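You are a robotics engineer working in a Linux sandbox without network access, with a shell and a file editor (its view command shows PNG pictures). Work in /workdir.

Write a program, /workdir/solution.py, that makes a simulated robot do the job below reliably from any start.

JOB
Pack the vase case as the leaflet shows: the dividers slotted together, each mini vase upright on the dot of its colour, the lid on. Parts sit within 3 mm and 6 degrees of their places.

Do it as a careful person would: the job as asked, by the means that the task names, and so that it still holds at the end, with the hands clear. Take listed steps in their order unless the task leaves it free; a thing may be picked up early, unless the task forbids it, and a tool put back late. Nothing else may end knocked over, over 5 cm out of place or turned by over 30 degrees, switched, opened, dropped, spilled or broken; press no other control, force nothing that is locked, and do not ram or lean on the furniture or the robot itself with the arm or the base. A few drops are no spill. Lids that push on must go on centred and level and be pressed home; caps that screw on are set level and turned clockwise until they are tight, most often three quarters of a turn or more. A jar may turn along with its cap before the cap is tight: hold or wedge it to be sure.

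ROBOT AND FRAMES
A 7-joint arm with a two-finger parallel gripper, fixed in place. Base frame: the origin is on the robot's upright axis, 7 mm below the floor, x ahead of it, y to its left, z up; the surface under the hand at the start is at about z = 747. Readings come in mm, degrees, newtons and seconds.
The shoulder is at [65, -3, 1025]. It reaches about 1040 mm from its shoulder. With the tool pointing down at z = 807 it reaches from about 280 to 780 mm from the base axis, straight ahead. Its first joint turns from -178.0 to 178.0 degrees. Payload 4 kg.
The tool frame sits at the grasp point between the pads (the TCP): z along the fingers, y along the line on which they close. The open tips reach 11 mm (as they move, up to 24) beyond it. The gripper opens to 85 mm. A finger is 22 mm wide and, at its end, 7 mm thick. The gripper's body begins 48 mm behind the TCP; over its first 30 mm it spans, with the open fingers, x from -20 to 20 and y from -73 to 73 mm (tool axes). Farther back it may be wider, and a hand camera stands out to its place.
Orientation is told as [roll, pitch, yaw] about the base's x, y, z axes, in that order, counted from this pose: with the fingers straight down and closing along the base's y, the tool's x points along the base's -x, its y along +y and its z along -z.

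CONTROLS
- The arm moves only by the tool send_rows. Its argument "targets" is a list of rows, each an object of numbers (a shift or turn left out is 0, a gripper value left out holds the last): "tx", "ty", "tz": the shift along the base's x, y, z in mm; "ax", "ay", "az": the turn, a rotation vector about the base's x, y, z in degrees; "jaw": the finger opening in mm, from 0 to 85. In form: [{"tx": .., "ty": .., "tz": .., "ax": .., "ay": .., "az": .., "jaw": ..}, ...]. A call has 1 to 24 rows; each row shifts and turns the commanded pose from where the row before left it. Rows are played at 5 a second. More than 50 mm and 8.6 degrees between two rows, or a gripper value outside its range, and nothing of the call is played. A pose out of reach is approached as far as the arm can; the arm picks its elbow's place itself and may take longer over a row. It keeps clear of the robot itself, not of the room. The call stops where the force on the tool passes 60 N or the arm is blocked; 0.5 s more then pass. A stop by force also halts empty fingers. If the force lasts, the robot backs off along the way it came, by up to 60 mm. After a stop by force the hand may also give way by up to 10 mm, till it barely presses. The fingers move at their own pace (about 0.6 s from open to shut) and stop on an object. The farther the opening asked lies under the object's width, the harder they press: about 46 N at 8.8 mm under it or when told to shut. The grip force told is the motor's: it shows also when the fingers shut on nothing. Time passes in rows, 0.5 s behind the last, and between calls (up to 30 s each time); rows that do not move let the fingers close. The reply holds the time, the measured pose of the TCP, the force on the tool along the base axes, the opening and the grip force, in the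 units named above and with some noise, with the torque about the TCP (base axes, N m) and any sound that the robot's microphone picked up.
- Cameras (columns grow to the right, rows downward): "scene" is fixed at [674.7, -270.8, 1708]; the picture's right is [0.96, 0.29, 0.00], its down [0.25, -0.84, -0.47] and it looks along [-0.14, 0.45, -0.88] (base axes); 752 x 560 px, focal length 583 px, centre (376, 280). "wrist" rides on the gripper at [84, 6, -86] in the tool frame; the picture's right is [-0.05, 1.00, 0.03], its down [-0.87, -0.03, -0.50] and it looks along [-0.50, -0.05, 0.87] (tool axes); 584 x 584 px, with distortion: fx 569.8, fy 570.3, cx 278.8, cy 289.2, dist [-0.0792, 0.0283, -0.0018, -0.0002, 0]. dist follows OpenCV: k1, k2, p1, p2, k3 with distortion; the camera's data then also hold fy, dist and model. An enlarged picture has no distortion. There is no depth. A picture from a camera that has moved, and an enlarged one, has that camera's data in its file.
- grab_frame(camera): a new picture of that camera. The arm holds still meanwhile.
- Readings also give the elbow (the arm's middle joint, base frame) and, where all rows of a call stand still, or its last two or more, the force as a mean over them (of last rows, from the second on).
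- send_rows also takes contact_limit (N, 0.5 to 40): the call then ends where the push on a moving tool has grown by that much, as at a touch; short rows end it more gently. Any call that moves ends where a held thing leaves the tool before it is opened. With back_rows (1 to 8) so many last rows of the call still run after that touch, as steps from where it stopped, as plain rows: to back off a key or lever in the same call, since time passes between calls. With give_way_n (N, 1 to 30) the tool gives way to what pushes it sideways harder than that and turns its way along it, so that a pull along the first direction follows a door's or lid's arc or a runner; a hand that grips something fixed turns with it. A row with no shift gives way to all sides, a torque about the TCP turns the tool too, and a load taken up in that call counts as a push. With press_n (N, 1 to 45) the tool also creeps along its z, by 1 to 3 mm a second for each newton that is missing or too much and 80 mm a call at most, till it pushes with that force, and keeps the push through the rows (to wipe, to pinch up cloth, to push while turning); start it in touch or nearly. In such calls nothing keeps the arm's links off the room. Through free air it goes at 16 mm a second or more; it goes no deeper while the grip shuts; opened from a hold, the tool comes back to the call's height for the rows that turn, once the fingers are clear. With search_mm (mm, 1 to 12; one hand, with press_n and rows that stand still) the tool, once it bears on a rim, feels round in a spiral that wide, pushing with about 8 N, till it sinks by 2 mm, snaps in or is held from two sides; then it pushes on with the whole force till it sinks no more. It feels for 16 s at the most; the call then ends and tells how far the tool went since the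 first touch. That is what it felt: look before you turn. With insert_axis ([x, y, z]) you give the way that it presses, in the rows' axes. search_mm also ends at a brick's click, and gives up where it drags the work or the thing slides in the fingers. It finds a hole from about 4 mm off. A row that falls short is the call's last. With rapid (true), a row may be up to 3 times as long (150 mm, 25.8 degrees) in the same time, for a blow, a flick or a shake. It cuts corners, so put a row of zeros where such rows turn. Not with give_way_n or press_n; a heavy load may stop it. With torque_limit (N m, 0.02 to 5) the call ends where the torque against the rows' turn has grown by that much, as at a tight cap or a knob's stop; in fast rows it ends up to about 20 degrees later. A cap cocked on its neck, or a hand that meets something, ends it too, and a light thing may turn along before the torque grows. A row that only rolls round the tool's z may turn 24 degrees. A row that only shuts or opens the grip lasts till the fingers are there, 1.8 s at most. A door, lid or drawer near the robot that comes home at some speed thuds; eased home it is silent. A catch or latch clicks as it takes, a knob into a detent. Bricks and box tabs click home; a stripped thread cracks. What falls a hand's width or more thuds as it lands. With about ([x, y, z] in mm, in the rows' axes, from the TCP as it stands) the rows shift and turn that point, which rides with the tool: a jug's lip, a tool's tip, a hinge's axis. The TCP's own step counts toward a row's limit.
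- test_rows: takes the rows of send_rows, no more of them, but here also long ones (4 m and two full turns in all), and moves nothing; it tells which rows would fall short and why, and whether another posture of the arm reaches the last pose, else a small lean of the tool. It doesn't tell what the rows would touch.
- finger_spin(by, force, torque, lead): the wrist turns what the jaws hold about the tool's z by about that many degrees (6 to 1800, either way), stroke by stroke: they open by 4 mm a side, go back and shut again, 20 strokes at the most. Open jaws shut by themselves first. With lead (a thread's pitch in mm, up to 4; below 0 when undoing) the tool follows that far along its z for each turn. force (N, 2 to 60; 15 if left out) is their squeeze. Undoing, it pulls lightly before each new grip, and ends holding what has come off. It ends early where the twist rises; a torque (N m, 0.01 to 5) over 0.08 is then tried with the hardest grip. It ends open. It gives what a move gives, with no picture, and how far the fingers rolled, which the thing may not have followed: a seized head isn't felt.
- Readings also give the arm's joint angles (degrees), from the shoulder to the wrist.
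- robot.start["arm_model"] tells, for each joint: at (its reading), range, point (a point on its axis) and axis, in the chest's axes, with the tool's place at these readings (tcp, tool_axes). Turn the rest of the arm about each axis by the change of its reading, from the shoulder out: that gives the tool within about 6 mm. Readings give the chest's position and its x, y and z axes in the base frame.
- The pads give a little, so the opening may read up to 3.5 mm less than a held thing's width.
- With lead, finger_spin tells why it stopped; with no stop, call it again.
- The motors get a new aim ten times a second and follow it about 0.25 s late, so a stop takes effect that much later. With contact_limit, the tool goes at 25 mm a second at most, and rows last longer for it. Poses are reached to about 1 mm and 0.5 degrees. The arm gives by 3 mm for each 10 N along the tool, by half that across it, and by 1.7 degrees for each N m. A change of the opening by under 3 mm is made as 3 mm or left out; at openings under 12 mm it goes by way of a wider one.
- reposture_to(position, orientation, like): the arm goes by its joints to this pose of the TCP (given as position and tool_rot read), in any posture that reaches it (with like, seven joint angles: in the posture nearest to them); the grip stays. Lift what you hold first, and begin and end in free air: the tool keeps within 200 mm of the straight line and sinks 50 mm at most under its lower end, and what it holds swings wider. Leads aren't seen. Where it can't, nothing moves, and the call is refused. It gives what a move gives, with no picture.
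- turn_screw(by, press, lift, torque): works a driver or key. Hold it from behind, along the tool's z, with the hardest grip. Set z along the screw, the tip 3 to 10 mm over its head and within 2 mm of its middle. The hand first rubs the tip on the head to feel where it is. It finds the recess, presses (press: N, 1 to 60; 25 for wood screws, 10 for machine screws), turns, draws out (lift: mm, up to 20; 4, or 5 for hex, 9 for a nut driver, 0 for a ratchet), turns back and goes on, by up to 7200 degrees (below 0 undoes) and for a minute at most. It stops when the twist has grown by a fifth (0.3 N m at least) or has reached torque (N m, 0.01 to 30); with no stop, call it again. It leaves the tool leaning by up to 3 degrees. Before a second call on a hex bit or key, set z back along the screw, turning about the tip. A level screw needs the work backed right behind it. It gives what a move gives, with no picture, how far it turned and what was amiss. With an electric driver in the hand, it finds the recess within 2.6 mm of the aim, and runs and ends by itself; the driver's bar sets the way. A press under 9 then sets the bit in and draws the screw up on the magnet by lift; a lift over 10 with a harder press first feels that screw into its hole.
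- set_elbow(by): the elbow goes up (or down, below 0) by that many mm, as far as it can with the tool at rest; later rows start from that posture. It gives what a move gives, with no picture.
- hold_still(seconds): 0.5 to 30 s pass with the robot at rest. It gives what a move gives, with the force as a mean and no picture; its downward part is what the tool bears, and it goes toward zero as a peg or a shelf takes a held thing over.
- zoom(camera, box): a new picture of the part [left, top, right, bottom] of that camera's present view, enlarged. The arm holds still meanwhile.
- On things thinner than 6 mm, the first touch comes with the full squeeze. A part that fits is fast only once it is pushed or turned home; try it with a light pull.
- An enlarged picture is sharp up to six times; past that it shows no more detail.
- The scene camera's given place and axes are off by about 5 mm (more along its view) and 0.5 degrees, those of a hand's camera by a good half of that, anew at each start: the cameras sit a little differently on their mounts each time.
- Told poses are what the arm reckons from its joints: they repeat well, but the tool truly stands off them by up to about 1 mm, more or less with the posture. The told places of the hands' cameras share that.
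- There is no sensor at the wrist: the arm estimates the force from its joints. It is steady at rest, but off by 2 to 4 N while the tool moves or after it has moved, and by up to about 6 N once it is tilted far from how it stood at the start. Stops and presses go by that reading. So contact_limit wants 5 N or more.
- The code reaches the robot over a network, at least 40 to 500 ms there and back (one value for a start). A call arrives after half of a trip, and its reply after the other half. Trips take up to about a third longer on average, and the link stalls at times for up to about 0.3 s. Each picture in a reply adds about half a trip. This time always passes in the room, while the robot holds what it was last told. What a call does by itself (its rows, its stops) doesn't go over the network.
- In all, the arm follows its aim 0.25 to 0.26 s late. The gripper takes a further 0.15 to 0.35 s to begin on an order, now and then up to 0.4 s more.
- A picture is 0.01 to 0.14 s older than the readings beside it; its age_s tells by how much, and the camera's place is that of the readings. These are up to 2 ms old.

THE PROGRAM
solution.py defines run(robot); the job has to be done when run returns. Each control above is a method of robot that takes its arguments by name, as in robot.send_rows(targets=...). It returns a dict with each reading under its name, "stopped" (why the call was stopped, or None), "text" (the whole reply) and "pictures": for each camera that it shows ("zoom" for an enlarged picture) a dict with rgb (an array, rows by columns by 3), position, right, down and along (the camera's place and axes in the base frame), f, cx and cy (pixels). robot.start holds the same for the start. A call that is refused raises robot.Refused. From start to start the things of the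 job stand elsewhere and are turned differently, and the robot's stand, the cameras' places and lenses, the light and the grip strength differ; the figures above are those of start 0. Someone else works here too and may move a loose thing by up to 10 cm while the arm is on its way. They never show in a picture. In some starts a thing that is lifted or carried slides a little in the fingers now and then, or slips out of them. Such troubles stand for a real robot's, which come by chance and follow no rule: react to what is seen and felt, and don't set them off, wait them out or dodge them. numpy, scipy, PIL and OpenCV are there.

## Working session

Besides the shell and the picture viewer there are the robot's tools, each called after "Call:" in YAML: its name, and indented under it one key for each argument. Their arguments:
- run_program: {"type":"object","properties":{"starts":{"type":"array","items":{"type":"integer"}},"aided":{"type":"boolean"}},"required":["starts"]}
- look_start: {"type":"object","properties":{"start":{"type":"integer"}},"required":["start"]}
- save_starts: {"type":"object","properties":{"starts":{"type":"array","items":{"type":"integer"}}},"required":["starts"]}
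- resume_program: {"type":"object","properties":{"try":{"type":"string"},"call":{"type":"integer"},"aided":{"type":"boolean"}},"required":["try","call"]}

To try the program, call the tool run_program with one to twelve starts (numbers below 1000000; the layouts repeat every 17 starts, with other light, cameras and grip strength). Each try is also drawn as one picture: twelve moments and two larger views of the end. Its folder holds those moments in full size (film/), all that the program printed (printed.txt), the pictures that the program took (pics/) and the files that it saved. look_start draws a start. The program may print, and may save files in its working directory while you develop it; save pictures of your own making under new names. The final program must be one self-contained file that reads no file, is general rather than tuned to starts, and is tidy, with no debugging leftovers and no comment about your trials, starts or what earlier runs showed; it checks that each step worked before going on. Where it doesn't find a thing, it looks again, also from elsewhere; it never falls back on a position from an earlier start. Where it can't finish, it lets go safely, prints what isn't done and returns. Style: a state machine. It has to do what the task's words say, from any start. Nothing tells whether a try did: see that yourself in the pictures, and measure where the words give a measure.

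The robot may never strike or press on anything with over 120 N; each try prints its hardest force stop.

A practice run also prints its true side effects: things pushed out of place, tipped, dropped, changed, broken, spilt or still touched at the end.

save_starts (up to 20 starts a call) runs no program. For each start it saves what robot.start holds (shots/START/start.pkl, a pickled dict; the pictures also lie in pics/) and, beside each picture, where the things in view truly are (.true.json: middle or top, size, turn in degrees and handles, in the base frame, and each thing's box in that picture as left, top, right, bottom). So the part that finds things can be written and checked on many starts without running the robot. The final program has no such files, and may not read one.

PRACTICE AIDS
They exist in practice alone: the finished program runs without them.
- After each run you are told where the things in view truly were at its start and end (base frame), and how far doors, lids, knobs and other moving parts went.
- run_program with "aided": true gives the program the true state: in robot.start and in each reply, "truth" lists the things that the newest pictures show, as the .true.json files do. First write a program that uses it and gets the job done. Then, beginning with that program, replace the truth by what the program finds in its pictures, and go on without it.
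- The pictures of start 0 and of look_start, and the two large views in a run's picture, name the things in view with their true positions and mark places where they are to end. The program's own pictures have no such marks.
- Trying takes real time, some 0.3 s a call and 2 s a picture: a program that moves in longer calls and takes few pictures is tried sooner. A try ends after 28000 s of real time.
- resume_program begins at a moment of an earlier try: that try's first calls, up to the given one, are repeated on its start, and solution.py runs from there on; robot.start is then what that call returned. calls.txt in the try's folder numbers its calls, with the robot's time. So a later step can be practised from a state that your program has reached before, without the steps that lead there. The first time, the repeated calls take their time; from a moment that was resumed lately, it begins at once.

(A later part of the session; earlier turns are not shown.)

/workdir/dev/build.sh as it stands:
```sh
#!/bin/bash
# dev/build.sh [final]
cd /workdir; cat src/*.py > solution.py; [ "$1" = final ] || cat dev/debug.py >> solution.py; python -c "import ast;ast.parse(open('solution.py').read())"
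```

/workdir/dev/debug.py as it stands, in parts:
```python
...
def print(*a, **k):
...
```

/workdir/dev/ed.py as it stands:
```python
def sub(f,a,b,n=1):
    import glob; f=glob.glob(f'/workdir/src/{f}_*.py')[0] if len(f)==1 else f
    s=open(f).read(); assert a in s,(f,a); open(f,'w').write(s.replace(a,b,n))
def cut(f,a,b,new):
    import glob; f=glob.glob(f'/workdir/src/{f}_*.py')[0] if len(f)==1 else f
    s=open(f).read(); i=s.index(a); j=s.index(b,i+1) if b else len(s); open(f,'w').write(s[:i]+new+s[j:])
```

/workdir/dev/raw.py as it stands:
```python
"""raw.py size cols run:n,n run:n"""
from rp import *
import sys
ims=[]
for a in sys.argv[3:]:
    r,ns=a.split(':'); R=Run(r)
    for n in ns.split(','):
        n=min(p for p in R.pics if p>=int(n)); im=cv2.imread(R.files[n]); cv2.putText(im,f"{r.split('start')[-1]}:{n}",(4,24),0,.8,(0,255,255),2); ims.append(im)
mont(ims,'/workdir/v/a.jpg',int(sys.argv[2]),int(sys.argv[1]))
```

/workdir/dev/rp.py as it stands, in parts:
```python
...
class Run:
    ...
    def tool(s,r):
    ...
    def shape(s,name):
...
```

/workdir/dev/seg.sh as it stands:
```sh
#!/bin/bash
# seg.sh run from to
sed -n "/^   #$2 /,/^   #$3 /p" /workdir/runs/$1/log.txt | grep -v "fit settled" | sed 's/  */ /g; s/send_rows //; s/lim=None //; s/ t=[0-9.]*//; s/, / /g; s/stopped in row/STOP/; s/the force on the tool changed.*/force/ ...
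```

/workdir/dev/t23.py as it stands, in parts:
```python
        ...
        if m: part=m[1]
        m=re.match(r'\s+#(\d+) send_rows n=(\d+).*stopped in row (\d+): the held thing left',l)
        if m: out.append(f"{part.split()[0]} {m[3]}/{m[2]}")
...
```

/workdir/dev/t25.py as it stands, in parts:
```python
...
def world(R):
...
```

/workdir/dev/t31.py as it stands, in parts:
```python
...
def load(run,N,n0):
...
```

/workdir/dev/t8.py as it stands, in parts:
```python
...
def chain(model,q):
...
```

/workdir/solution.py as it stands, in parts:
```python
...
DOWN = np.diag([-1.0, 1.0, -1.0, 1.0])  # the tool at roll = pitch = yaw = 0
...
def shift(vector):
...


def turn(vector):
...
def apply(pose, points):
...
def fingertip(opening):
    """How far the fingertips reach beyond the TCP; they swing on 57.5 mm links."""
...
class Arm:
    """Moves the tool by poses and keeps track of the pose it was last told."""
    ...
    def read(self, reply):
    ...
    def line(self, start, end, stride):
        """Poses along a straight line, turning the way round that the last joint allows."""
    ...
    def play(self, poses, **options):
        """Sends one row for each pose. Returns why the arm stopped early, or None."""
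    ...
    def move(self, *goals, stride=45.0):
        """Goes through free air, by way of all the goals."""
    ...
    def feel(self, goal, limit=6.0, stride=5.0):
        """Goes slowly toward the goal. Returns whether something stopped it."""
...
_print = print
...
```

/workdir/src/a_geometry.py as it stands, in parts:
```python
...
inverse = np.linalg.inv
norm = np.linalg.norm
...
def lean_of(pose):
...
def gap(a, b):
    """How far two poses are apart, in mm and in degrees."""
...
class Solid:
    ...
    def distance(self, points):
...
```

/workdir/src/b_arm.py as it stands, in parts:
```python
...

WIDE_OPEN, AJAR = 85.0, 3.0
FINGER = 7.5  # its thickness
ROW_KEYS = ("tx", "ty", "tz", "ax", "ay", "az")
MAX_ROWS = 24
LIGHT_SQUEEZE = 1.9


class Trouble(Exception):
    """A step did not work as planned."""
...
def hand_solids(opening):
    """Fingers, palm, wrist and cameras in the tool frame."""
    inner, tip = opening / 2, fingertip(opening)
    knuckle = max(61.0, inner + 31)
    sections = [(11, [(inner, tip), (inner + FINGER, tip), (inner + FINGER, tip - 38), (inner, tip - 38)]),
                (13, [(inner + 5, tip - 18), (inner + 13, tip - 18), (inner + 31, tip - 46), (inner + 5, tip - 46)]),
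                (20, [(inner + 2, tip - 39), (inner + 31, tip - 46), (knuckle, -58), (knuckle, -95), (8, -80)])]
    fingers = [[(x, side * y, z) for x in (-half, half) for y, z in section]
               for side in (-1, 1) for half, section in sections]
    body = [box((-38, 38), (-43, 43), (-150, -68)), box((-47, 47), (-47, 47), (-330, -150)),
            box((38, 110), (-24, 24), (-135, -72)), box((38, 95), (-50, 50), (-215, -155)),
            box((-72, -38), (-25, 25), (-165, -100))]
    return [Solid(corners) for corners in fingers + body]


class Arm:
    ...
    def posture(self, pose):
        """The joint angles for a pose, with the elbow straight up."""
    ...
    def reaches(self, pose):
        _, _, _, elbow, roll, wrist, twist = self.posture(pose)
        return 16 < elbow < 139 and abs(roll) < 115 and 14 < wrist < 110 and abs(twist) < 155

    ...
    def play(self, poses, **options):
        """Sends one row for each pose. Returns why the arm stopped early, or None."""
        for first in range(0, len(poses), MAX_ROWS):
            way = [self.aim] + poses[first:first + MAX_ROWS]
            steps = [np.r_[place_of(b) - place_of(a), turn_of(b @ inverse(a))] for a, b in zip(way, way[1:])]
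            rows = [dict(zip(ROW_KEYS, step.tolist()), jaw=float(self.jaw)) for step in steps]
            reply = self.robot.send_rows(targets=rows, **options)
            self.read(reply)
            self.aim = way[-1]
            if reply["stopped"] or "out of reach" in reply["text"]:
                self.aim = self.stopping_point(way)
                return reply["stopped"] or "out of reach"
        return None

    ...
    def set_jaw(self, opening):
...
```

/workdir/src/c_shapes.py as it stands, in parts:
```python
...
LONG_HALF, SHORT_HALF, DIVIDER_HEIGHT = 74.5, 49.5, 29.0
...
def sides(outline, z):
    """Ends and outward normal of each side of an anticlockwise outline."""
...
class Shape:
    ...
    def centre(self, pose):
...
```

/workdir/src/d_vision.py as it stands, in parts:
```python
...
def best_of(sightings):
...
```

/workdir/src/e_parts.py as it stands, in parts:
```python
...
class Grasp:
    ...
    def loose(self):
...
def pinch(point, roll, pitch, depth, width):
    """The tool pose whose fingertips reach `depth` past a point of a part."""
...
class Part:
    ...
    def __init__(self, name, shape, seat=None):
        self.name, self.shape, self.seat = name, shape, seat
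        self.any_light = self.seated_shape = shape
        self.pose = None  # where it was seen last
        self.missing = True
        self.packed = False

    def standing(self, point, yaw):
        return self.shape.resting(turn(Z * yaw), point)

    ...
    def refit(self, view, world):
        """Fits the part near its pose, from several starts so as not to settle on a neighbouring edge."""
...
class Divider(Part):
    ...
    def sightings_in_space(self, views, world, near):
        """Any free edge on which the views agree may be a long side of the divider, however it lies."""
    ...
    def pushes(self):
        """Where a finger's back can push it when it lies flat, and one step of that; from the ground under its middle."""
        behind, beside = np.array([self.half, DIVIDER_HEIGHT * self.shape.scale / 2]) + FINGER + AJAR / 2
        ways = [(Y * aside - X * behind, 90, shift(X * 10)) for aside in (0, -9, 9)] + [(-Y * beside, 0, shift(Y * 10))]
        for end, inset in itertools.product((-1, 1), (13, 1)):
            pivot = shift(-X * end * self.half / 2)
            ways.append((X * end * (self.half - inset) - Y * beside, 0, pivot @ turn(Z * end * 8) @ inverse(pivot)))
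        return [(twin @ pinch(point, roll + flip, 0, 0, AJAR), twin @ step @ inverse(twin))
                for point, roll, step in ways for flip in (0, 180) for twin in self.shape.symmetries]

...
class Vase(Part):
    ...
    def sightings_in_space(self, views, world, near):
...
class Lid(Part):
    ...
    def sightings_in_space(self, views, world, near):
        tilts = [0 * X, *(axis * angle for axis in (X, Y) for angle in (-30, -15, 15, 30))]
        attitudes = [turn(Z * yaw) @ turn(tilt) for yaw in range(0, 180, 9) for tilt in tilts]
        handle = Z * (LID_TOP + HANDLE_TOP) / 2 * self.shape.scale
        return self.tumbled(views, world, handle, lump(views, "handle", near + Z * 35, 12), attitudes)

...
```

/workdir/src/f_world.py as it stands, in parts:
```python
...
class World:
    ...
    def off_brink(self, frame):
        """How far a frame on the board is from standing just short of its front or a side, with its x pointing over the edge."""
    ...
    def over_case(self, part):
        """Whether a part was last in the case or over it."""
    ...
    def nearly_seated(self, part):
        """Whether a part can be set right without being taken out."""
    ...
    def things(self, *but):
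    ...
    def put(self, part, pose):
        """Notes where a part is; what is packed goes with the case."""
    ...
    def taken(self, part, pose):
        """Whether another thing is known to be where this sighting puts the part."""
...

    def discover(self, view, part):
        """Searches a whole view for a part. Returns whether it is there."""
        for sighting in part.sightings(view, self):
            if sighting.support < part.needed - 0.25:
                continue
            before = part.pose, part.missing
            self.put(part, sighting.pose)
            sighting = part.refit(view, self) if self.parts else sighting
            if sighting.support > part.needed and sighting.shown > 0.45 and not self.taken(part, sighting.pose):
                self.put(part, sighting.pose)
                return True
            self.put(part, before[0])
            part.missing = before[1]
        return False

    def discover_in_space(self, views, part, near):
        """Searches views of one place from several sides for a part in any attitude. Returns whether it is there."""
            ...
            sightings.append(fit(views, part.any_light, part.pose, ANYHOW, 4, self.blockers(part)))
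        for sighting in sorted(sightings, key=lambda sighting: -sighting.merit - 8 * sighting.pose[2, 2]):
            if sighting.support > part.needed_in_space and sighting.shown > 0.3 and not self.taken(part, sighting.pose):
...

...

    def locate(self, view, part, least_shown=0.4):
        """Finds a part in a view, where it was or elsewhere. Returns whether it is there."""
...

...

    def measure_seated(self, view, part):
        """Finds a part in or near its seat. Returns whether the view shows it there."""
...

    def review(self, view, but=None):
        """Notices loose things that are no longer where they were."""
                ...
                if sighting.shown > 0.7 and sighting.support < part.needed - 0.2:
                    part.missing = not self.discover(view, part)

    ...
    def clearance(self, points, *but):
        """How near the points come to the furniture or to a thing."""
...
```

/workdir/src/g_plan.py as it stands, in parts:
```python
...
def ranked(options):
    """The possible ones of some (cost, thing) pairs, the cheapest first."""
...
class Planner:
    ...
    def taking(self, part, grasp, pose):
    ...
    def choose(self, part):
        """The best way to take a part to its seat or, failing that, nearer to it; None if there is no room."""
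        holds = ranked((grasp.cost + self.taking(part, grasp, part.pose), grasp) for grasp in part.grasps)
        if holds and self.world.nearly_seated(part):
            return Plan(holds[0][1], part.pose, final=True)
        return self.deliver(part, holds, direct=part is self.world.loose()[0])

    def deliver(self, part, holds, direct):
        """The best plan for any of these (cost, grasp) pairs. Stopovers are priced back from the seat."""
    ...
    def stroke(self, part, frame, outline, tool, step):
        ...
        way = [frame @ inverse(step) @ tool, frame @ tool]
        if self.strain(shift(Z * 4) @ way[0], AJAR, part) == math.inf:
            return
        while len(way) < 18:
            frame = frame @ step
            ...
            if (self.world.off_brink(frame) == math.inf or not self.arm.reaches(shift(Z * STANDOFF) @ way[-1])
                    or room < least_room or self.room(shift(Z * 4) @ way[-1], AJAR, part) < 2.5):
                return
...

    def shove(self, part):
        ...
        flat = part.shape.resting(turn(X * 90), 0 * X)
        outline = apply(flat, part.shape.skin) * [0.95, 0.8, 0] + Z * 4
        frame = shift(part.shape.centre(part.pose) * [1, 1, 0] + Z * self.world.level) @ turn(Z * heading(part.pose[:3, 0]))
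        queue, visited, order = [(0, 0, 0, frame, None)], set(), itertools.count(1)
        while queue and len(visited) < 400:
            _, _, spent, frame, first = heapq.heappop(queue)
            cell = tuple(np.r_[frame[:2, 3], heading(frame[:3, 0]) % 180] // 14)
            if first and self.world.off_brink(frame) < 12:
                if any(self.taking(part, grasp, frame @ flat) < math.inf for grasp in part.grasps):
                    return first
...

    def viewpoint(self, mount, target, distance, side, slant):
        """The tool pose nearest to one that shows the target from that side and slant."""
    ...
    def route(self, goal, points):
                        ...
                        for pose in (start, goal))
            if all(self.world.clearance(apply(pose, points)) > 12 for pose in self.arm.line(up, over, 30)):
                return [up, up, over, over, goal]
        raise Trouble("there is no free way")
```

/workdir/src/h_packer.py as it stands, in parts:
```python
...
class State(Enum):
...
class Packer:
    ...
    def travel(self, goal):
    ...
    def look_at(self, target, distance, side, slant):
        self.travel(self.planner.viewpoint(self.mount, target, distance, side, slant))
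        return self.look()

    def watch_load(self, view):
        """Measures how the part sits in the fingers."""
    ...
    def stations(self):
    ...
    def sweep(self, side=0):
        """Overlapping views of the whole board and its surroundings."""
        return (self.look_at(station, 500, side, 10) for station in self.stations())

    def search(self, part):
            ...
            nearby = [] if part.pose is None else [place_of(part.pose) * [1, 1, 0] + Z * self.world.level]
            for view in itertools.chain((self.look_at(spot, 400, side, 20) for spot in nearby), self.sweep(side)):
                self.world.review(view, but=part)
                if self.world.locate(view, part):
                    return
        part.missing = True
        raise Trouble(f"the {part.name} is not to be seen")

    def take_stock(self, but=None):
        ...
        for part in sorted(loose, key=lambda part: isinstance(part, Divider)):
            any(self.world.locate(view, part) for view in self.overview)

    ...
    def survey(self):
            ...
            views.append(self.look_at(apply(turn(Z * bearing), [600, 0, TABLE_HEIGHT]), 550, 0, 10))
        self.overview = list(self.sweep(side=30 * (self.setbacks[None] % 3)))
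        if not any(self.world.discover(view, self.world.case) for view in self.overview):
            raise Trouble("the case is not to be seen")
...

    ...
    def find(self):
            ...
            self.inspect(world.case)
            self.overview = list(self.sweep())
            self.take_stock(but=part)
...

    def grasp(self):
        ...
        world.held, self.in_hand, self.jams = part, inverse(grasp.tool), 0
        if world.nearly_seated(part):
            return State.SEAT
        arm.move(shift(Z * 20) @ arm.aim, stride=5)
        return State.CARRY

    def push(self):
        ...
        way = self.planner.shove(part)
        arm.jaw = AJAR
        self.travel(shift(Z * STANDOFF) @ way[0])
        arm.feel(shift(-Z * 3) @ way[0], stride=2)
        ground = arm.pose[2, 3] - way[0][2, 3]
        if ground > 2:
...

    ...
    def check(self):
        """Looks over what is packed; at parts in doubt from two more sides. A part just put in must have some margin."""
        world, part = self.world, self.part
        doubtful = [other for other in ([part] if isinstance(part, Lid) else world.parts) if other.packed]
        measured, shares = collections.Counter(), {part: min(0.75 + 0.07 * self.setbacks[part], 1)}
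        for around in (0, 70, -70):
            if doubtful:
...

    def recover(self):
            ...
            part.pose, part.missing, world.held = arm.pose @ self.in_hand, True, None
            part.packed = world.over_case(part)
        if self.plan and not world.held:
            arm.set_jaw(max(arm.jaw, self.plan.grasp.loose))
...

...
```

View /workdir/v/a.jpg

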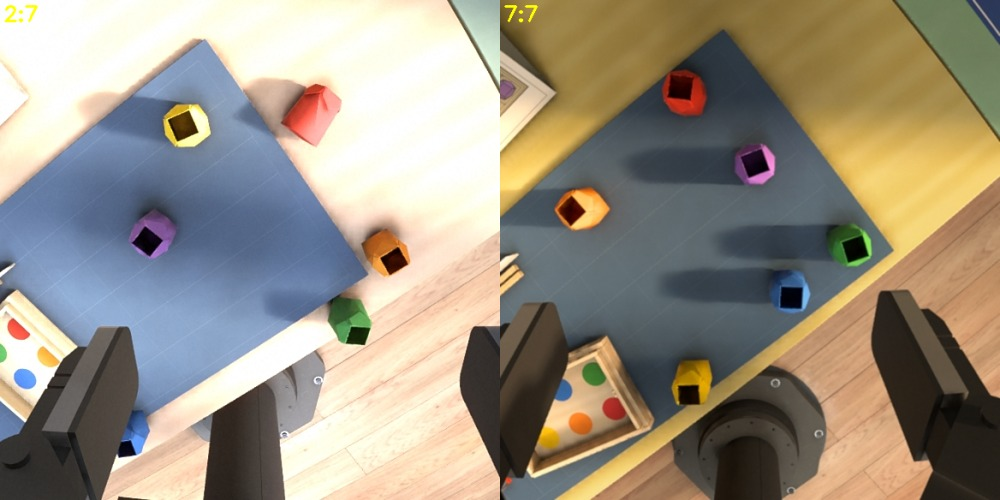

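```bash
cd /workdir/dev && python - <<'E'
from ed import *
cut('f','    def discover(self, view, part):','    def discover_in_space(','''    def spot(self, view, part):
        """Searches a whole view for a part. Returns the first sighting that stands a closer look, or None."""
        pose, missing = part.pose, part.missing
        for sighting in part.sightings(view, self):
            if self.parts and sighting.support > part.needed - 0.25:
                self.put(part, sighting.pose)
                sighting = part.refit(view, self)
                self.put(part, pose)
                part.missing = missing
            if sighting.support > part.needed and sighting.shown > 0.45 and not self.taken(part, sighting.pose):
                return sighting
        return None

    def discover(self, views, part):
        """Believes the view that shows the part most clearly. Returns whether any does."""
        sightings = [sighting for view in views if (sighting := self.spot(view, part))]
        if sightings:
            self.put(part, best_of(sightings).pose)
        return bool(sightings)

''')
cut('f','    def locate(self, view, part','    def measure_seated(','''    def follow(self, view, part, least_shown=0.4):
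        """Finds a part about where it was. Returns whether it is there."""
        if part.pose is None:
            return False
        sighting = part.refit(view, self)
        unmoved = not part.missing and max(gap(sighting.pose, part.pose)) < 2
        there = sighting.support > part.needed + (-0.05 if unmoved else 0.1) and sighting.shown > least_shown
        if there:
            self.put(part, sighting.pose)
        return there

    def locate(self, views, part, least_shown=0.4):
        """Finds a part, where it was or elsewhere. Returns whether it is there."""
        return any(self.follow(view, part, least_shown) for view in views) or self.discover(views, part)

    def confirm(self, view, part):
        """As locate, but a view in which the part's place is hidden does not speak against it."""
        return part.refit(view, self).shown < 0.25 or self.locate([view], part, least_shown=0.2)

''')
sub('f','not self.discover(view, part)','not self.discover([view], part)')
cut('h','''            for view in itertools.chain((self.look_at(spot''','''        part.missing = True
        raise Trouble(f"the {part.name} is not to be seen")''','''            views = [self.look_at(spot, 400, side, 20) for spot in nearby] + self.sweep(side)
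            for view in views:
                self.world.review(view, but=part)
            if self.world.discover(views, part) or any(self.world.follow(view, part) for view in views):
                return
''')
sub('h','return (self.look_at(station, 500, side, 10) for station in self.stations())','return [self.look_at(station, 500, side, 10) for station in self.stations()]')
sub('h','list(self.sweep(side=30 * (self.setbacks[None] % 3)))','self.sweep(side=30 * (self.setbacks[None] % 3))')
sub('h','list(self.sweep())','self.sweep()')
sub('h','any(self.world.locate(view, part) for view in self.overview)','self.world.locate(self.overview, part)')
sub('h','if self.world.locate(view, part):\n                return view','if self.world.locate([view], part):\n                return view')
sub('h','if not any(self.world.discover(view, self.world.case) for view in self.overview):','if not self.world.discover(self.overview, self.world.case):')
sub('h','''        self.travel(self.planner.viewpoint(self.mount, target, distance, side, slant))
''','''        self.travel(self.planner.viewpoint(self.mount, target, distance, side, slant))
        if not self.world.held and self.arm.jaw < WIDE_OPEN:
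            self.arm.set_jaw(WIDE_OPEN)
''')
sub('f','- 8 * sighting.pose[2, 2]','- 25 * sighting.pose[2, 2]')
E
grep -n "locate(\|discover(" ../src/*.py | cut -c1-140 | grep -v "def "; cd ..;  awk '/^PUSH second/{p=1;n++} /^(FIND|RECOVER)/{p=0} p&&n<=6&&/lim=9|TROUBLE/{print l; print} {l=$0}' runs/035_start143/log.txt | sed 's/  */ /g; s/send_rows //; s/lim=None //; s/ t=[0-9.]*//; s/, / /g; s/stopped in row/STOP/; s/the force on the tool changed.*/force/' | cut -c1-125; cd dev;  python raw.py 400 4 035_start143:196,217,231,246
```

```text
../src/f_world.py:232:        return any(self.follow(view, part, least_shown) for view in views) or self.discover(views, part)
../src/f_world.py:236:        return part.refit(view, self).shown < 0.25 or self.locate([view], part, least_shown=0.2)
../src/f_world.py:254:                    part.missing = not self.discover([view], part)
../src/h_packer.py:103:            if self.world.discover(views, part) or any(self.world.follow(view, part) for view in views):
../src/h_packer.py:114:            self.world.locate(self.overview, part)
../src/h_packer.py:125:            if self.world.locate([view], part):
../src/h_packer.py:154:        if not self.world.discover(self.overview, self.world.case):
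 #200 n=3 lim=6.0 p=[554.9 433.8 771.1] r=[0.0 0.0 86.6] F=[-0.6 1.2 1.1] w=0.0 34.6N STOP 3: force
 #201 n=11 lim=9 p=[544.0 437.1 771.6] r=[-0.2 0.0 96.5] F=[0.8 -0.2 2.9] w=1.4 0.0N STOP 3: the held thing left the tool; th
 #222 n=3 lim=6.0 p=[553.6 433.8 771.7] r=[-0.1 0.1 86.6] F=[-0.8 0.2 1.3] w=2.2 0.1N STOP 3: force
 #223 n=11 lim=9 p=[484.4 428.3 773.3] r=[-0.3 -0.1 150.0] F=[-1.2 2.1 5.3] w=2.2 1.9N STOP 10: force
 #236 n=3 lim=6.0 p=[480.6 380.8 771.7] r=[0.0 0.2 -66.1] F=[-0.4 0.3 1.7] w=2.2 0.1N STOP 3: force
 #237 n=3 lim=9 p=[498.7 388.8 771.5] r=[0.0 0.2 -66.1] F=[-2.2 0.5 1.8] w=1.1 0.0N 
 #251 n=3 lim=6.0 p=[492.1 461.1 771.6] r=[-0.1 -0.2 -156.2] F=[0.6 0.8 0.8] w=2.2 0.0N STOP 3: force
 #252 n=18 lim=9 p=[537.6 360.5 773.4] r=[-0.1 -0.1 -156.2] F=[0.8 -1.2 3.2] w=0.0 8.6N STOP 13: force
 #253 n=8 p=[536.5 363.3 792.9] r=[-0.2 -0.1 -156.2] F=[0.6 0.3 -0.2] w=2.2 0.2N STOP 5: the held thing left the tool; the co
 TROUBLE #253 push: the arm did not arrive: STOP 5: the held thing left the tool; the commanded pose
 #275 n=3 lim=6.0 p=[505.5 430.2 771.6] r=[-0.2 -0.1 -154.4] F=[0.3 0.3 0.1] w=2.2 0.0N STOP 3: force
 #276 n=18 lim=9 p=[521.6 399.5 773.4] r=[-0.1 0.0 -154.5] F=[0.3 -2.0 7.9] w=1.1 2.0N STOP 6: force
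 #277 n=8 p=[519.2 401.6 793.0] r=[-0.1 0.1 -154.5] F=[1.3 -0.5 -0.2] w=2.2 0.0N STOP 5: the held thing left the tool; the co
 TROUBLE #277 push: the arm did not arrive: STOP 5: the held thing left the tool; the commanded pose
 #291 n=3 lim=6.0 p=[508.4 422.7 771.5] r=[0.0 0.1 -151.3] F=[0.8 0.2 2.6] w=1.4 0.0N STOP 3: force
 #292 n=18 lim=9 p=[531.4 380.6 773.2] r=[-0.2 0.1 -151.3] F=[1.0 -0.6 5.5] w=0.0 8.0N STOP 7: force
 #293 n=8 p=[529.5 384.1 791.2] r=[-0.2 0.0 -151.3] F=[0.4 0.3 1.1] w=2.2 0.1N STOP 4: the held thing left the tool; the comm
 TROUBLE #293 push: the arm did not arrive: STOP 4: the held thing left the tool; the commanded pose
```

View /workdir/v/a.jpg

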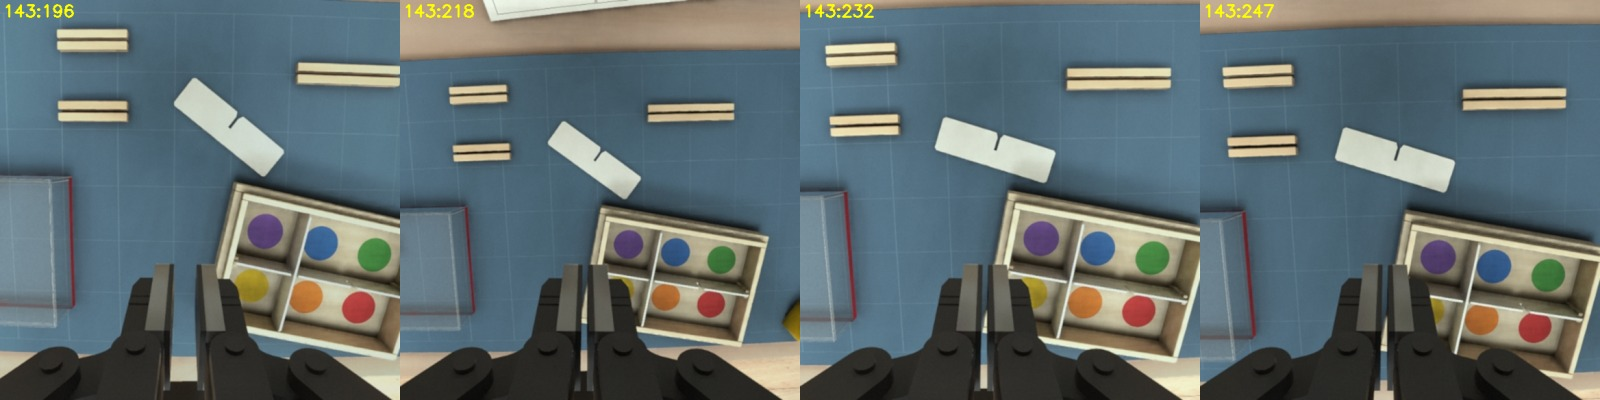

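```bash
cd /workdir && cat > dev/x4.py <<'E'

def run(robot):
    arm=Arm(robot); O=open('o.txt','w')
    def truth():
        T=robot.grab_frame(camera="wrist")['truth']; return [t for t in T if 'divider' in t['name'] and t['tilt']>30][0]
    G=746.7; arm.jaw=3; t=truth(); c=np.array(t['centre']); yaw=t['yaw']%180; sgn=1
    for roll,jaw,press,pitch in [(0,10,.6,0),(0,10,.6,0),(0,10,-.4,0),(0,10,-.4,0),(0,0,.6,0),(0,0,.6,0),(90,0,-.4,0),(90,0,-.4,0),(90,0,.6,0),(90,0,.6,0)]:
        n=apply(turn(Z*yaw),X)*sgn; T=shift(c*[1,1,0]-n*66+Z*(G+fingertip(jaw)))@turn(Z*(yaw+roll))@DOWN
        arm.jaw=jaw; arm.move(shift(Z*70)@T); arm.move(shift(Z*8)@T,stride=8); st=arm.feel(shift(-Z*3)@T,stride=1); z0=arm.pose[2,3]
        s=f"roll{roll} jaw{jaw} press{press} z0 {z0-T[2,3]:.1f}:"; T[2,3]=z0-press; r=arm.play([T])
        for d in (15,35):
            r=arm.play(arm.line(arm.aim,shift(n*d)@T,5),contact_limit=9); s+=f" dz{arm.pose[2,3]-z0:.1f} F{-arm.force@n:.0f},{arm.force[2]:.0f} {(r or '')[18:32]}|"
        up=shift(Z*110)@arm.aim; r=arm.play(arm.line(arm.aim,up,15)); arm.move(up); t=truth(); c2=np.array(t['centre'])
        _print(s,(r or '')[18:32],'moved',round((c2-c)@n,1),t['yaw'],file=O,flush=True); c=c2; yaw=t['yaw']%180; sgn=-sgn
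E
sed -i 's/T=robot.grab_frame(camera="wrist")\[.truth.\];/T=robot.grab_frame(camera="wrist")["truth"]+robot.grab_frame(camera="scene")["truth"];/' dev/x4.py; dev/build.sh; cat dev/x4.py >> solution.py
```

```text
(no output)
```

Call:
resume_program:
  try: "035_start143"
  call: 247
  aided: true

```text
start 143: the program ran to its end; ended at 833 s after 102 calls; force stops 0; side effects: none; picture: runs/036_start143/film.png
truly, at the start (base frame, mm): vase case middle [485.0, 255.0, 764.0], turned 120.0 degrees; long divider middle [623.0, 379.0, 762.0], turned 133.0 degrees; short divider middle [436.0, 485.0, 762.0], turned 134.0 degrees; short divider middle [487.0, 505.0, 762.0], turned 134.0 degrees; red mini vase middle [870.0, 127.0, 775.0], turned 86.0 degrees; orange mini vase middle [736.0, 235.0, 775.0], turned -45.0 degrees; yellow mini vase middle [542.0, 101.0, 775.0], turned -174.0 degrees; green mini vase middle [717.0, -65.0, 775.0], turned 113.0 degrees; blue mini vase middle [661.0, -2.0, 775.0], turned 2.0 degrees; purple mini vase middle [798.0, 46.0, 775.0], turned 115.0 degrees; clear case lid middle [347.0, 447.0, 779.0], turned -48.0 degrees; blue project board middle [553.0, 288.0, 747.0], turned -48.0 degrees
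truly, at the end (base frame, mm): vase case middle [476.0, 269.0, 764.0], turned 121.0 degrees; long divider middle [476.0, 270.0, 768.0], turned -59.0 degrees; short divider middle [463.0, 292.0, 768.0], turned -149.0 degrees; short divider middle [499.0, 443.0, 748.0], turned 114.0 degrees; red mini vase middle [862.0, 142.0, 775.0], turned 86.0 degrees; orange mini vase middle [729.0, 250.0, 775.0], turned -45.0 degrees; yellow mini vase middle [535.0, 115.0, 775.0], turned -174.0 degrees; green mini vase middle [710.0, -50.0, 775.0], turned 113.0 degrees; blue mini vase middle [654.0, 12.0, 775.0], turned 2.0 degrees; purple mini vase middle [791.0, 61.0, 775.0], turned 115.0 degrees; clear case lid middle [288.0, 507.0, 779.0], turned -48.0 degrees; blue project board middle [545.0, 303.0, 747.0], turned -48.0 degrees; vase case leaflet middle [782.0, 498.0, 871.0], turned -43.0 degrees
```

```bash
cd /workdir && cat runs/036*/o.txt
```

```text
roll0 jaw10 press0.6 z0 0.5: dz0.2 F1,-1 | dz0.0 F-0,0 |  moved 30.5 114.0
roll0 jaw10 press0.6 z0 8.4: dz0.0 F2,2 | dz-0.3 F-0,1 |  moved 0.0 114.0
roll0 jaw10 press-0.4 z0 0.8: dz1.6 F0,4 the force on t| dz1.4 F1,3 |  moved 4.5 114.0
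roll0 jaw10 press-0.4 z0 8.3: dz0.6 F1,-1 | dz-0.3 F2,0 |  moved 0.0 114.0
roll0 jaw0 press0.6 z0 0.4: dz0.1 F2,1 the force on t| dz0.1 F2,-0 the force on t|  moved 0.0 114.0
roll0 jaw0 press0.6 z0 2.5: dz0.1 F2,2 | dz-0.2 F3,4 |  moved 0.0 114.0
roll90 jaw0 press-0.4 z0 0.3: dz2.0 F-0,0 | dz2.2 F1,3 |  moved 0.0 114.0
roll90 jaw0 press-0.4 z0 8.4: dz1.3 F2,0 | dz0.6 F1,-0 |  moved 0.0 114.0
roll90 jaw0 press0.6 z0 0.2: dz0.2 F5,5 | dz0.2 F8,5 |  moved 15.6 114.0
roll90 jaw0 press0.6 z0 8.4: dz-0.1 F2,0 | dz-0.3 F0,0 |  moved 0.0 114.0
```

```bash
cd /workdir && python - <<'E'
s=open('dev/x4.py').read()
s=s.replace('sgn=1\n','sgn=-1\n').replace('[(0,10,.6,0),(0,10,.6,0),(0,10,-.4,0),(0,10,-.4,0),(0,0,.6,0),(0,0,.6,0),(90,0,-.4,0),(90,0,-.4,0),(90,0,.6,0),(90,0,.6,0)]','[(0,10,.8,0)]*4+[(0,0,.8,0)]*4+[(90,0,.8,0)]*2+[(0,10,1.4,0)]*2').replace('shift(n*d)@T,5)','shift(n*d)@T,10)').replace('for d in (15,35)','for d in (35,)')
open('dev/x4.py','w').write(s)
E
dev/build.sh; cat dev/x4.py >> solution.py
```

```text
(no output)
```

Call:
resume_program:
  try: "035_start143"
  call: 247
  aided: true

```text
start 143: the program ran to its end; ended at 855 s after 110 calls; force stops 0; side effects: none; picture: runs/037_start143/film.png
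truly, at the start (base frame, mm): vase case middle [485.0, 255.0, 764.0], turned 120.0 degrees; long divider middle [623.0, 379.0, 762.0], turned 133.0 degrees; short divider middle [436.0, 485.0, 762.0], turned 134.0 degrees; short divider middle [487.0, 505.0, 762.0], turned 134.0 degrees; red mini vase middle [870.0, 127.0, 775.0], turned 86.0 degrees; orange mini vase middle [736.0, 235.0, 775.0], turned -45.0 degrees; yellow mini vase middle [542.0, 101.0, 775.0], turned -174.0 degrees; green mini vase middle [717.0, -65.0, 775.0], turned 113.0 degrees; blue mini vase middle [661.0, -2.0, 775.0], turned 2.0 degrees; purple mini vase middle [798.0, 46.0, 775.0], turned 115.0 degrees; clear case lid middle [347.0, 447.0, 779.0], turned -48.0 degrees; blue project board middle [553.0, 288.0, 747.0], turned -48.0 degrees
truly, at the end (base frame, mm): vase case middle [484.0, 255.0, 764.0], turned 121.0 degrees; long divider middle [484.0, 255.0, 768.0], turned -59.0 degrees; short divider middle [471.0, 277.0, 768.0], turned -149.0 degrees; short divider middle [505.0, 427.0, 748.0], turned 117.0 degrees; red mini vase middle [870.0, 127.0, 775.0], turned 86.0 degrees; orange mini vase middle [736.0, 235.0, 775.0], turned -45.0 degrees; yellow mini vase middle [542.0, 101.0, 775.0], turned -174.0 degrees; green mini vase middle [717.0, -65.0, 775.0], turned 113.0 degrees; blue mini vase middle [661.0, -2.0, 775.0], turned 2.0 degrees; purple mini vase middle [798.0, 46.0, 775.0], turned 115.0 degrees; clear case lid middle [296.0, 493.0, 779.0], turned -48.0 degrees; blue project board middle [553.0, 288.0, 747.0], turned -48.0 degrees; vase case leaflet middle [782.0, 498.0, 871.0], turned -43.0 degrees
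```

```bash
cd /workdir && cat runs/037*/o.txt
```

```text
roll0 jaw10 press0.8 z0 0.6: dz-0.2 F2,2 |  moved 31.4 114.0
roll0 jaw10 press0.8 z0 0.4: dz0.3 F2,3 |  moved 32.7 114.0
roll0 jaw10 press0.8 z0 0.3: dz0.4 F3,3 |  moved 31.4 114.0
roll0 jaw10 press0.8 z0 0.5: dz0.0 F3,2 |  moved 31.8 114.0
roll0 jaw0 press0.8 z0 0.3: dz0.0 F-0,3 |  moved 31.8 114.0
roll0 jaw0 press0.8 z0 0.3: dz0.2 F0,3 |  moved 30.9 114.0
roll0 jaw0 press0.8 z0 0.4: dz0.1 F1,2 |  moved 31.8 114.0
roll0 jaw0 press0.8 z0 0.4: dz0.4 F1,-0 |  moved 30.9 114.0
roll90 jaw0 press0.8 z0 0.5: dz2.0 F2,3 |  moved 1.2 117.0
roll90 jaw0 press0.8 z0 0.6: dz0.2 F-1,0 |  moved 25.9 117.0
roll0 jaw10 press1.4 z0 8.4: dz-0.9 F0,0 |  moved 0.0 117.0
roll0 jaw10 press1.4 z0 0.5: dz0.6 F0,-0 the force on t|  moved 8.9 117.0
```

```bash
cd /workdir/dev && python - <<'E'
from ed import *
sub('b','WIDE_OPEN, AJAR = 85.0, 3.0\nFINGER = 7.5  # its thickness\n','WIDE_OPEN = 85.0\nFINGER_HALF = 11.0  # half its width\n')
sub('b','[(11, [(inner, tip), (inner + FINGER, tip), (inner + FINGER, tip - 38)','[(FINGER_HALF, [(inner, tip), (inner + 7.5, tip), (inner + 7.5, tip - 38)')
cut('e','''        """Where a finger's back can push''','        return [(twin @ pinch(point','''        """Where the side of the shut fingers can push it when it lies flat, and one step of that; from under its middle."""
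        behind, beside = np.array([self.half, DIVIDER_HEIGHT * self.shape.scale / 2]) + FINGER_HALF
        ways = [(Y * aside - X * behind, 0, shift(X * 8)) for aside in (0, -5, 5)] + [(-Y * beside, 90, shift(Y * 8))]
        for end, inset in itertools.product((-1, 1), (14, 4)):
            pivot = shift(-X * end * self.half / 2)
            ways.append((X * end * (self.half - inset) - Y * beside, 90, pivot @ turn(Z * end * 8) @ inverse(pivot)))
''')
sub('e','pinch(point, roll + flip, 0, 0, AJAR)','pinch(point, roll + flip, 0, 0, 0)')
sub('g','way[0], AJAR, part)','way[0], 0, part)')
sub('g','way[-1], AJAR, part)','way[-1], 0, part)')
sub('g','while len(way) < 18:','while len(way) < 20:')
sub('h','arm.jaw = AJAR','arm.jaw = 0')
sub('h','''        arm.feel(shift(-Z * 3) @ way[0], stride=2)
''','''        arm.feel(shift(Z * 5) @ way[0], stride=3)
        arm.feel(shift(-Z * 3) @ way[0], stride=1)
''')
sub('g','''        outline = apply(flat, part.shape.skin) * [0.95, 0.8, 0] + Z * 4
''','''        skin = apply(flat, part.shape.skin)
        outline = np.vstack([skin * [0.95, 0.8, 0] + Z * 4, skin * [1.03, 1.1, 0] + Z * 14])  # it may only graze stands
''')
sub('g','''            _, _, spent, frame, first = heapq.heappop(queue)
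''','''            _, _, spent, frame, first = heapq.heappop(queue)
''')
sub('g','''            if first and self.world.off_brink(frame) < 12:
''','''            if first and self.world.off_brink(frame) < 12 and not self.world.pinned(part, frame @ flat):
''')
sub('g','''        holds = ranked((grasp.cost + self.taking(part, grasp, part.pose), grasp) for grasp in part.grasps)
''','''        if isinstance(part, Divider) and self.world.pinned(part, part.pose):
            return None
        holds = ranked((grasp.cost + self.taking(part, grasp, part.pose), grasp) for grasp in part.grasps)
''')
sub('f','''    def spot(self, view, part):''','''    def pinned(self, part, pose):
        """Whether a part in this pose reaches under a loose vase, which would be lifted along."""
        lifted = apply(pose, part.shape.skin) + Z * 11
        return any(solid.distance(apply(inverse(other.pose), lifted)).min() < 1 for other in self.things(part)
                   if isinstance(other, Vase) and not other.packed for solid in other.shape.solids)

    def spot(self, view, part):''')
E
python t31.py 034_start13 2 16 2>&1 | tail -5; time python t27.py 1 | sed 's/P[-0-9,/]*(/P(/g' | cut -c1-120
```

```text
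True [array([-301., -142.,   16.,   32.]), array([-215.,   64.,   18.,   58.]), array([-2., 96., 82., 15.]), array([-214.,  121.,   16.,   57.])]
-216,46/0
1s -360,45/0
0s -392,45/0
plan
0 sec -117,33/36: P(11) P(8) P(1) P(1) w29>90(12) w2>0(0) OK
1 lon -25,131/1: FAIL 0s
2 fir -114,0/24: P(1) P(1) P(1) w28>90(13) w2>0(0) OK
3 fir -92,-40/165: P(22) P(56) P(13) P(2) P(1) P(0) w29>90(13) w2>0(0) OK
4 sec -94,62/31: P(4) P(2) P(1) P(2) P(3) P(1) w29>90(12) w2>0(0) OK
5 lon 9,140/178: FAIL 38s
6 fir -59,18/7: P(1) P(1) w29>90(14) w2>0(0) OK
7 lon 30,58/179: P(6) P(8) P(7) P(9) w30>90(13) w2>0(0) OK
8 lon 22,50/2: P(4) P(2) P(2) P(2) FAIL 1s
9 fir -193,36/12: P(2) P(1) w30>90(14) w2>0(0) OK
10 fir -154,-24/29: P(9) P(2) P(6) P(2) w28>90(10) w2>0(0) OK
11 fir -195,14/21: P(2) P(3) P(1) w28>90(14) w2>0(0) OK
12 lon 13,134/10: FAIL 1s
13 lon -13,37/4: P(13) P(3) P(1) w29>90(13) w2>0(0) OK
14 lon -35,61/2: P(27) P(4) P(6) P(3) P(12) P(2) w29>90(13) w2>0(0) OK
15 fir -185,26/4: FAIL 5s
16 lon 1,63/171: FAIL 0s
real	4m32.043s
user	7m44.688s
sys	0m0.361s
```

```bash
cd /workdir && dev/seg.sh 035_start145 326 334 150 | grep -v "review\|sits" | tail -9; grep -h "held thing" runs/0{0,1,2}*/log.txt | grep -c TROUBLE; for f in runs/0{0,1,2}*/log.txt; do awk -v f=$f '/^[A-Z]+ /{st=$1" "$2} /TROUBLE.*held thing/{split(f,a,"/"); printf "%s:%s; ", a[2], st}' $f; done
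```

```text
 #331 reposture_to n=0 p=[251.2 276.9 951.8] r=[-1.8 23.5 -130.1] F=[-0.6 -1.7 1.2] w=36.5 0.1N 
 = second short divider [272.13 322.97 808.81] ERR [0.45 0.44 1.46] yaw -0.1 lean 95.2/90
GRASP second short divider cpu 189
 #332 n=24 p=[258.0 254.6 919.7] r=[-30.4 -38.0 136.2] F=[1.1 2.8 0.6] w=24.4 0.1N 
 TROUBLE #332 grasp: the arm did not arrive: out of reach
 plan [-33. 0. 39.25] pitch 0 w 2.0 bank -16 True [486.77 283.22 764.74]
RECOVER second short divider cpu 189
 #333 n=1 p=[258.0 254.6 919.7] r=[-30.4 -38.0 136.2] F=[1.1 2.8 0.7] w=24.4 0.0N 
 #334 n=1 p=[258.0 254.6 919.7] r=[-30.4 -38.0 136.2] F=[1.1 2.8 0.7] w=24.4 0.1N 
12
009_start4:CARRY blue; 011_start0:CARRY blue; 011_start2:GRASP second; 013_start10:CARRY second; 013_start12:CARRY long; 020_start113:GRASP second; 021_start109:CARRY first; 021_start114:CARRY long; 022_start121:CARRY second; 022_start121:CARRY purple; 022_start13:CARRY second; 022_start131:GRASP second; 
```

```bash
cd /workdir/dev && python - <<'E'
from rp import *
R=Run('035_start145'); np.set_printoptions(precision=0,suppress=True)
class Rb: start=R.start
A=Arm(Rb)
for n in (331,332,344,345,*range(362,372)):
    c=R.calls[n-1]; r=c[2]
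    if 'joint angles' in r: print(n,c[0][:4],np.array(r['position']),np.array(r['tool_rot']),np.array(r['joint angles']),A.posture(R.tool(r)))
import re; print(re.findall(r'[^\n]*out of reach[^\n]*',R.calls[331][2]['text']))
E
```

```text
331 repo [251. 277. 952.] [  -2.   24. -130.] [ 50.  -3.  -5. 135.   0.  25.  -6.] [ 56.  -3.   0. 135.   1.  25.  -7.]
332 send [258. 255. 920.] [-30. -38. 136.] [ -46.   49.  -85.  145.   52.    8. -131.] [  8.  16.   0. 147. -79.  48.   9.]
344 repo [251. 277. 951.] [  -2.   23. -130.] [ 53.  -3.  -3. 135.   1.  25.  -6.] [ 56.  -3.   0. 135.   2.  25.  -7.]
345 send [259. 254. 920.] [-30. -37. 136.] [ -46.   50.  -86.  145.   55.   10. -134.] [  8.  15.   0. 146. -78.  48.   8.]
363 send [ 251.  277. 1012.] [  -2.   23. -130.] [ -23.   37. -118.  125.   54.   65.  -66.] [ 56.  -9.   0. 126.   1.  39.  -6.]
365 repo [ 251.  277. 1011.] [  -2.   23. -130.] [ 53.  -9.  -2. 126.  -0.  39.  -5.] [ 56.  -9.   0. 127.   1.  39.  -6.]
366 send [258. 243. 918.] [ 41. -52.  51.] [-30.  38. -31. 144. -72.  45. -35.] [ -7.  33.   0. 145. -74.  62. -29.]
367 send [260. 232. 825.] [78. -0. 13.] [-26.  70. -15. 133. -65.  55. -75.] [-14.  69.   0. 133. -70.  70. -69.]
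369 send [259. 236. 825.] [78. -0. 13.] [-26.  71. -16. 133. -66.  54. -75.] [-13.  69.   0. 134. -71.  70. -68.]
370 send [248. 280. 816.] [78. -0. 13.] [-22.  75. -21. 135. -77.  49. -67.] [ -4.  72.   0. 136. -81.  72. -62.]
371 send [248. 280. 816.] [79. -0. 13.] [-22.  76. -20. 135. -76.  50. -67.] [ -4.  72.   0. 135. -80.  73. -62.]
['out of reach, approached as far as the arm can: row 17 (row 17: joint 4 at its end (1 is at the shoulder); short by 3.0 mm and 4.0 degrees)']
```

```bash
cd /workdir && sed -n '/^   #908 /,/^   #925 /p;/^   #969 /,/^   #1016 /p' runs/035_start145/log.txt | grep -E "DROP|TROUBLE|sits (orange|blue)|^(GRASP|SEAT|CARRY|RELEASE)|plan|seated|load|\['|= blue" | sed 's/  */ /g' | cut -c1-150; grep -o "\['[^]]*\]" runs/035*/log.txt | sort | uniq -c
```

```text
 plan [ 0. 0. 54.95] pitch 0 w 44.4 bank 0.0 True [489.04 247.13 764.68]
CARRY orange vase cpu 423
DROP orange vase 911 [489.06 245.95 836.57]
 TROUBLE #911 carry: DROP orange vase 0.99
 sits orange ok 0.90 [-0.8 0.3 -0. ] [ 0. 0. -3.3]
GRASP red vase cpu 423
DROP blue vase 972 [450.2 284.1 837.31]
 TROUBLE #972 carry: DROP blue vase 1.00
 = blue vase [795.12 113.34 758.76] ERR [ 0.12 0.35 -0.38] yaw -0.3 lean 0.0/0
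 sits orange ok 0.87 [-0.8 0.4 -0. ] [ 0. -0. -3.4]
 sits blue OFF 0.95 [-2.1 -3.2 -0. ] [-0. 0. 0.3]
 sits blue OFF 0.88 [-2. -3.2 -0.1] [-0. 0. 0.2]
 sits blue OFF 0.97 [-2.1 -3. -0.1] [ 0. 0. -0.3]
 TROUBLE #984 check: the blue vase does not sit right
 = blue vase [449.57 284.85 764.91] ERR [ 0.6 -0.18 -0.23] yaw -0.7 lean 0.1/0
 = blue vase [449.66 284.79 764.89] ERR [ 0.66 -0.21 -0.24] yaw -0.3 lean 0.0/0
GRASP blue vase cpu 442
 plan [ 0. 0. 54.95] pitch 0 w 44.4 bank 0.0 True [449.66 284.79 764.89]
SEAT blue vase cpu 444
 load blue est [0.09 0.02 0.18] [-0.22 -1.09 0.06] sup 0.90 true [ 1.02 -0.42 -0.32] 0 /1.1 
 seated [-0.21 -0.48 0.13] [-0.87 0.62 -0.26]
RELEASE blue vase cpu 444
```

```bash
cd /workdir/dev && python - <<'E'
from ed import *
sub('e','''        self.packed = False

''','''        self.packed = False
        self.fallen = False  # whether it has slipped from the fingers since it was last lifted

''')
sub('h','''            part.packed = world.over_case(part)
''','''            part.packed, part.fallen = world.over_case(part), True
''')
sub('h','''        if world.nearly_seated(part):
            return State.SEAT
''','''        if world.nearly_seated(part) and not part.fallen:
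            return State.SEAT
        part.fallen = False
''')
sub('h','''        measured, shares = collections.Counter(), {part: min(0.75 + 0.07 * self.setbacks[part], 1)}
''','''        shares = {part: 0 if part.fallen else min(0.75 + 0.07 * self.setbacks[part], 1)}
        measured = collections.Counter()
''')
sub('h','''"""Looks over what is packed; at parts in doubt from two more sides. A part just put in must have some margin."""''','''"""Looks over what is packed; at parts in doubt from two more sides.

        The part just put in must sit with some margin, and one that fell in is always taken anew.
        """''')
sub('g','''        return self.deliver(part, holds, direct=part is self.world.loose()[0])
''','''        hides_damage = isinstance(part, Lid) and part.fallen  # it is put aside, so that the vases can be checked
        return self.deliver(part, holds, direct=part is self.world.loose()[0] and not hides_damage)
''')
sub('g','''            if all(self.world.clearance(apply(pose, points)) > 12 for pose in self.arm.line(up, over, 30)):
''','''            if all(self.world.clearance(apply(pose, points)) > 12 and self.arm.posture(pose)[3] < ELBOW_END
                   for pose in self.arm.line(up, over, 30)):
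''')
sub('b','16 < elbow < 139','16 < elbow < ELBOW_END - 2')
sub('b','LIGHT_SQUEEZE = 1.9\n','LIGHT_SQUEEZE = 1.9\nELBOW_END = 141.0\n')
sub('e','''        tilts = [0 * X, *(axis * angle for axis in (X, Y) for angle in (-30, -15, 15, 30))]
''','''        tilts = [0 * X, *(apply(turn(Z * side), X * angle) for side in range(0, 360, 45) for angle in (13, 26, 39))]
''')
E
cat > t34.py <<'E'
"""replay a study: t34.py run npacked name firstcall [firstcall..]"""
from t31 import *
for n0 in sys.argv[4:]:
    R,P,W,V=load(sys.argv[1],int(sys.argv[2]),int(n0)); v=[p for p in W.parts if sys.argv[3] in p.name][0]; v.missing=True
    t=max((t for t in V[-1].truth if (v.name.split()*2)[-2] in t['name']),key=lambda t:t['tilt']); t0=time.time(); near=np.array([*t['centre'][:2],W.level+20])
    S=v.sightings_in_space(V,W,near); print(t['centre'],t['tilt'],f'{time.time()-t0:.0f}s',[(round(float(s.support),2),int(s.merit),round(lean_of(s.pose)),round(norm(v.shape.centre(s.pose)-t['centre']))) for s in sorted(S,key=lambda s:-s.merit)[:5]])
E
python t34.py 035_start145 9 lid 1052; python t34.py 035_start143 0 long 59 83; sed -n '/^   #1049 /,/^   #1070 /p' ../runs/035_start145/log.txt | grep -E "pic|^[A-Z]" | tr -s ' \n' ' '
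```

```text
[375.0, 327.0, 818.0] 32 10s [(0.17, -122, 21, 146), (0.17, -154, 15, 149), (0.2, -192, 16, 145), (0.09, -199, 15, 145), (0.23, -236, 38, 121)]
[479.0, 252.0, 768.0] 0 16s [(0.83, 462, 180, 2), (0.81, 439, 0, 2), (0.89, 278, 9, 47), (0.68, 270, 158, 69), (0.67, 260, 158, 69)]
[479.0, 252.0, 768.0] 0 17s [(0.7, 304, 178, 53), (0.7, 302, 178, 53), (0.7, 302, 178, 53), (0.7, 300, 178, 53), (0.92, 288, 10, 47)]
DROP lid 1049 [388.1 331.95 836.2 ] RECOVER lid cpu 451 CHOOSE lid cpu 451 FIND lid cpu 451 #1057 pic 367 #1059 pic 368 #1061 pic 369 #1063 pic 370 #1065 pic 371 #1067 pic 372 #1069 pic 373 
```

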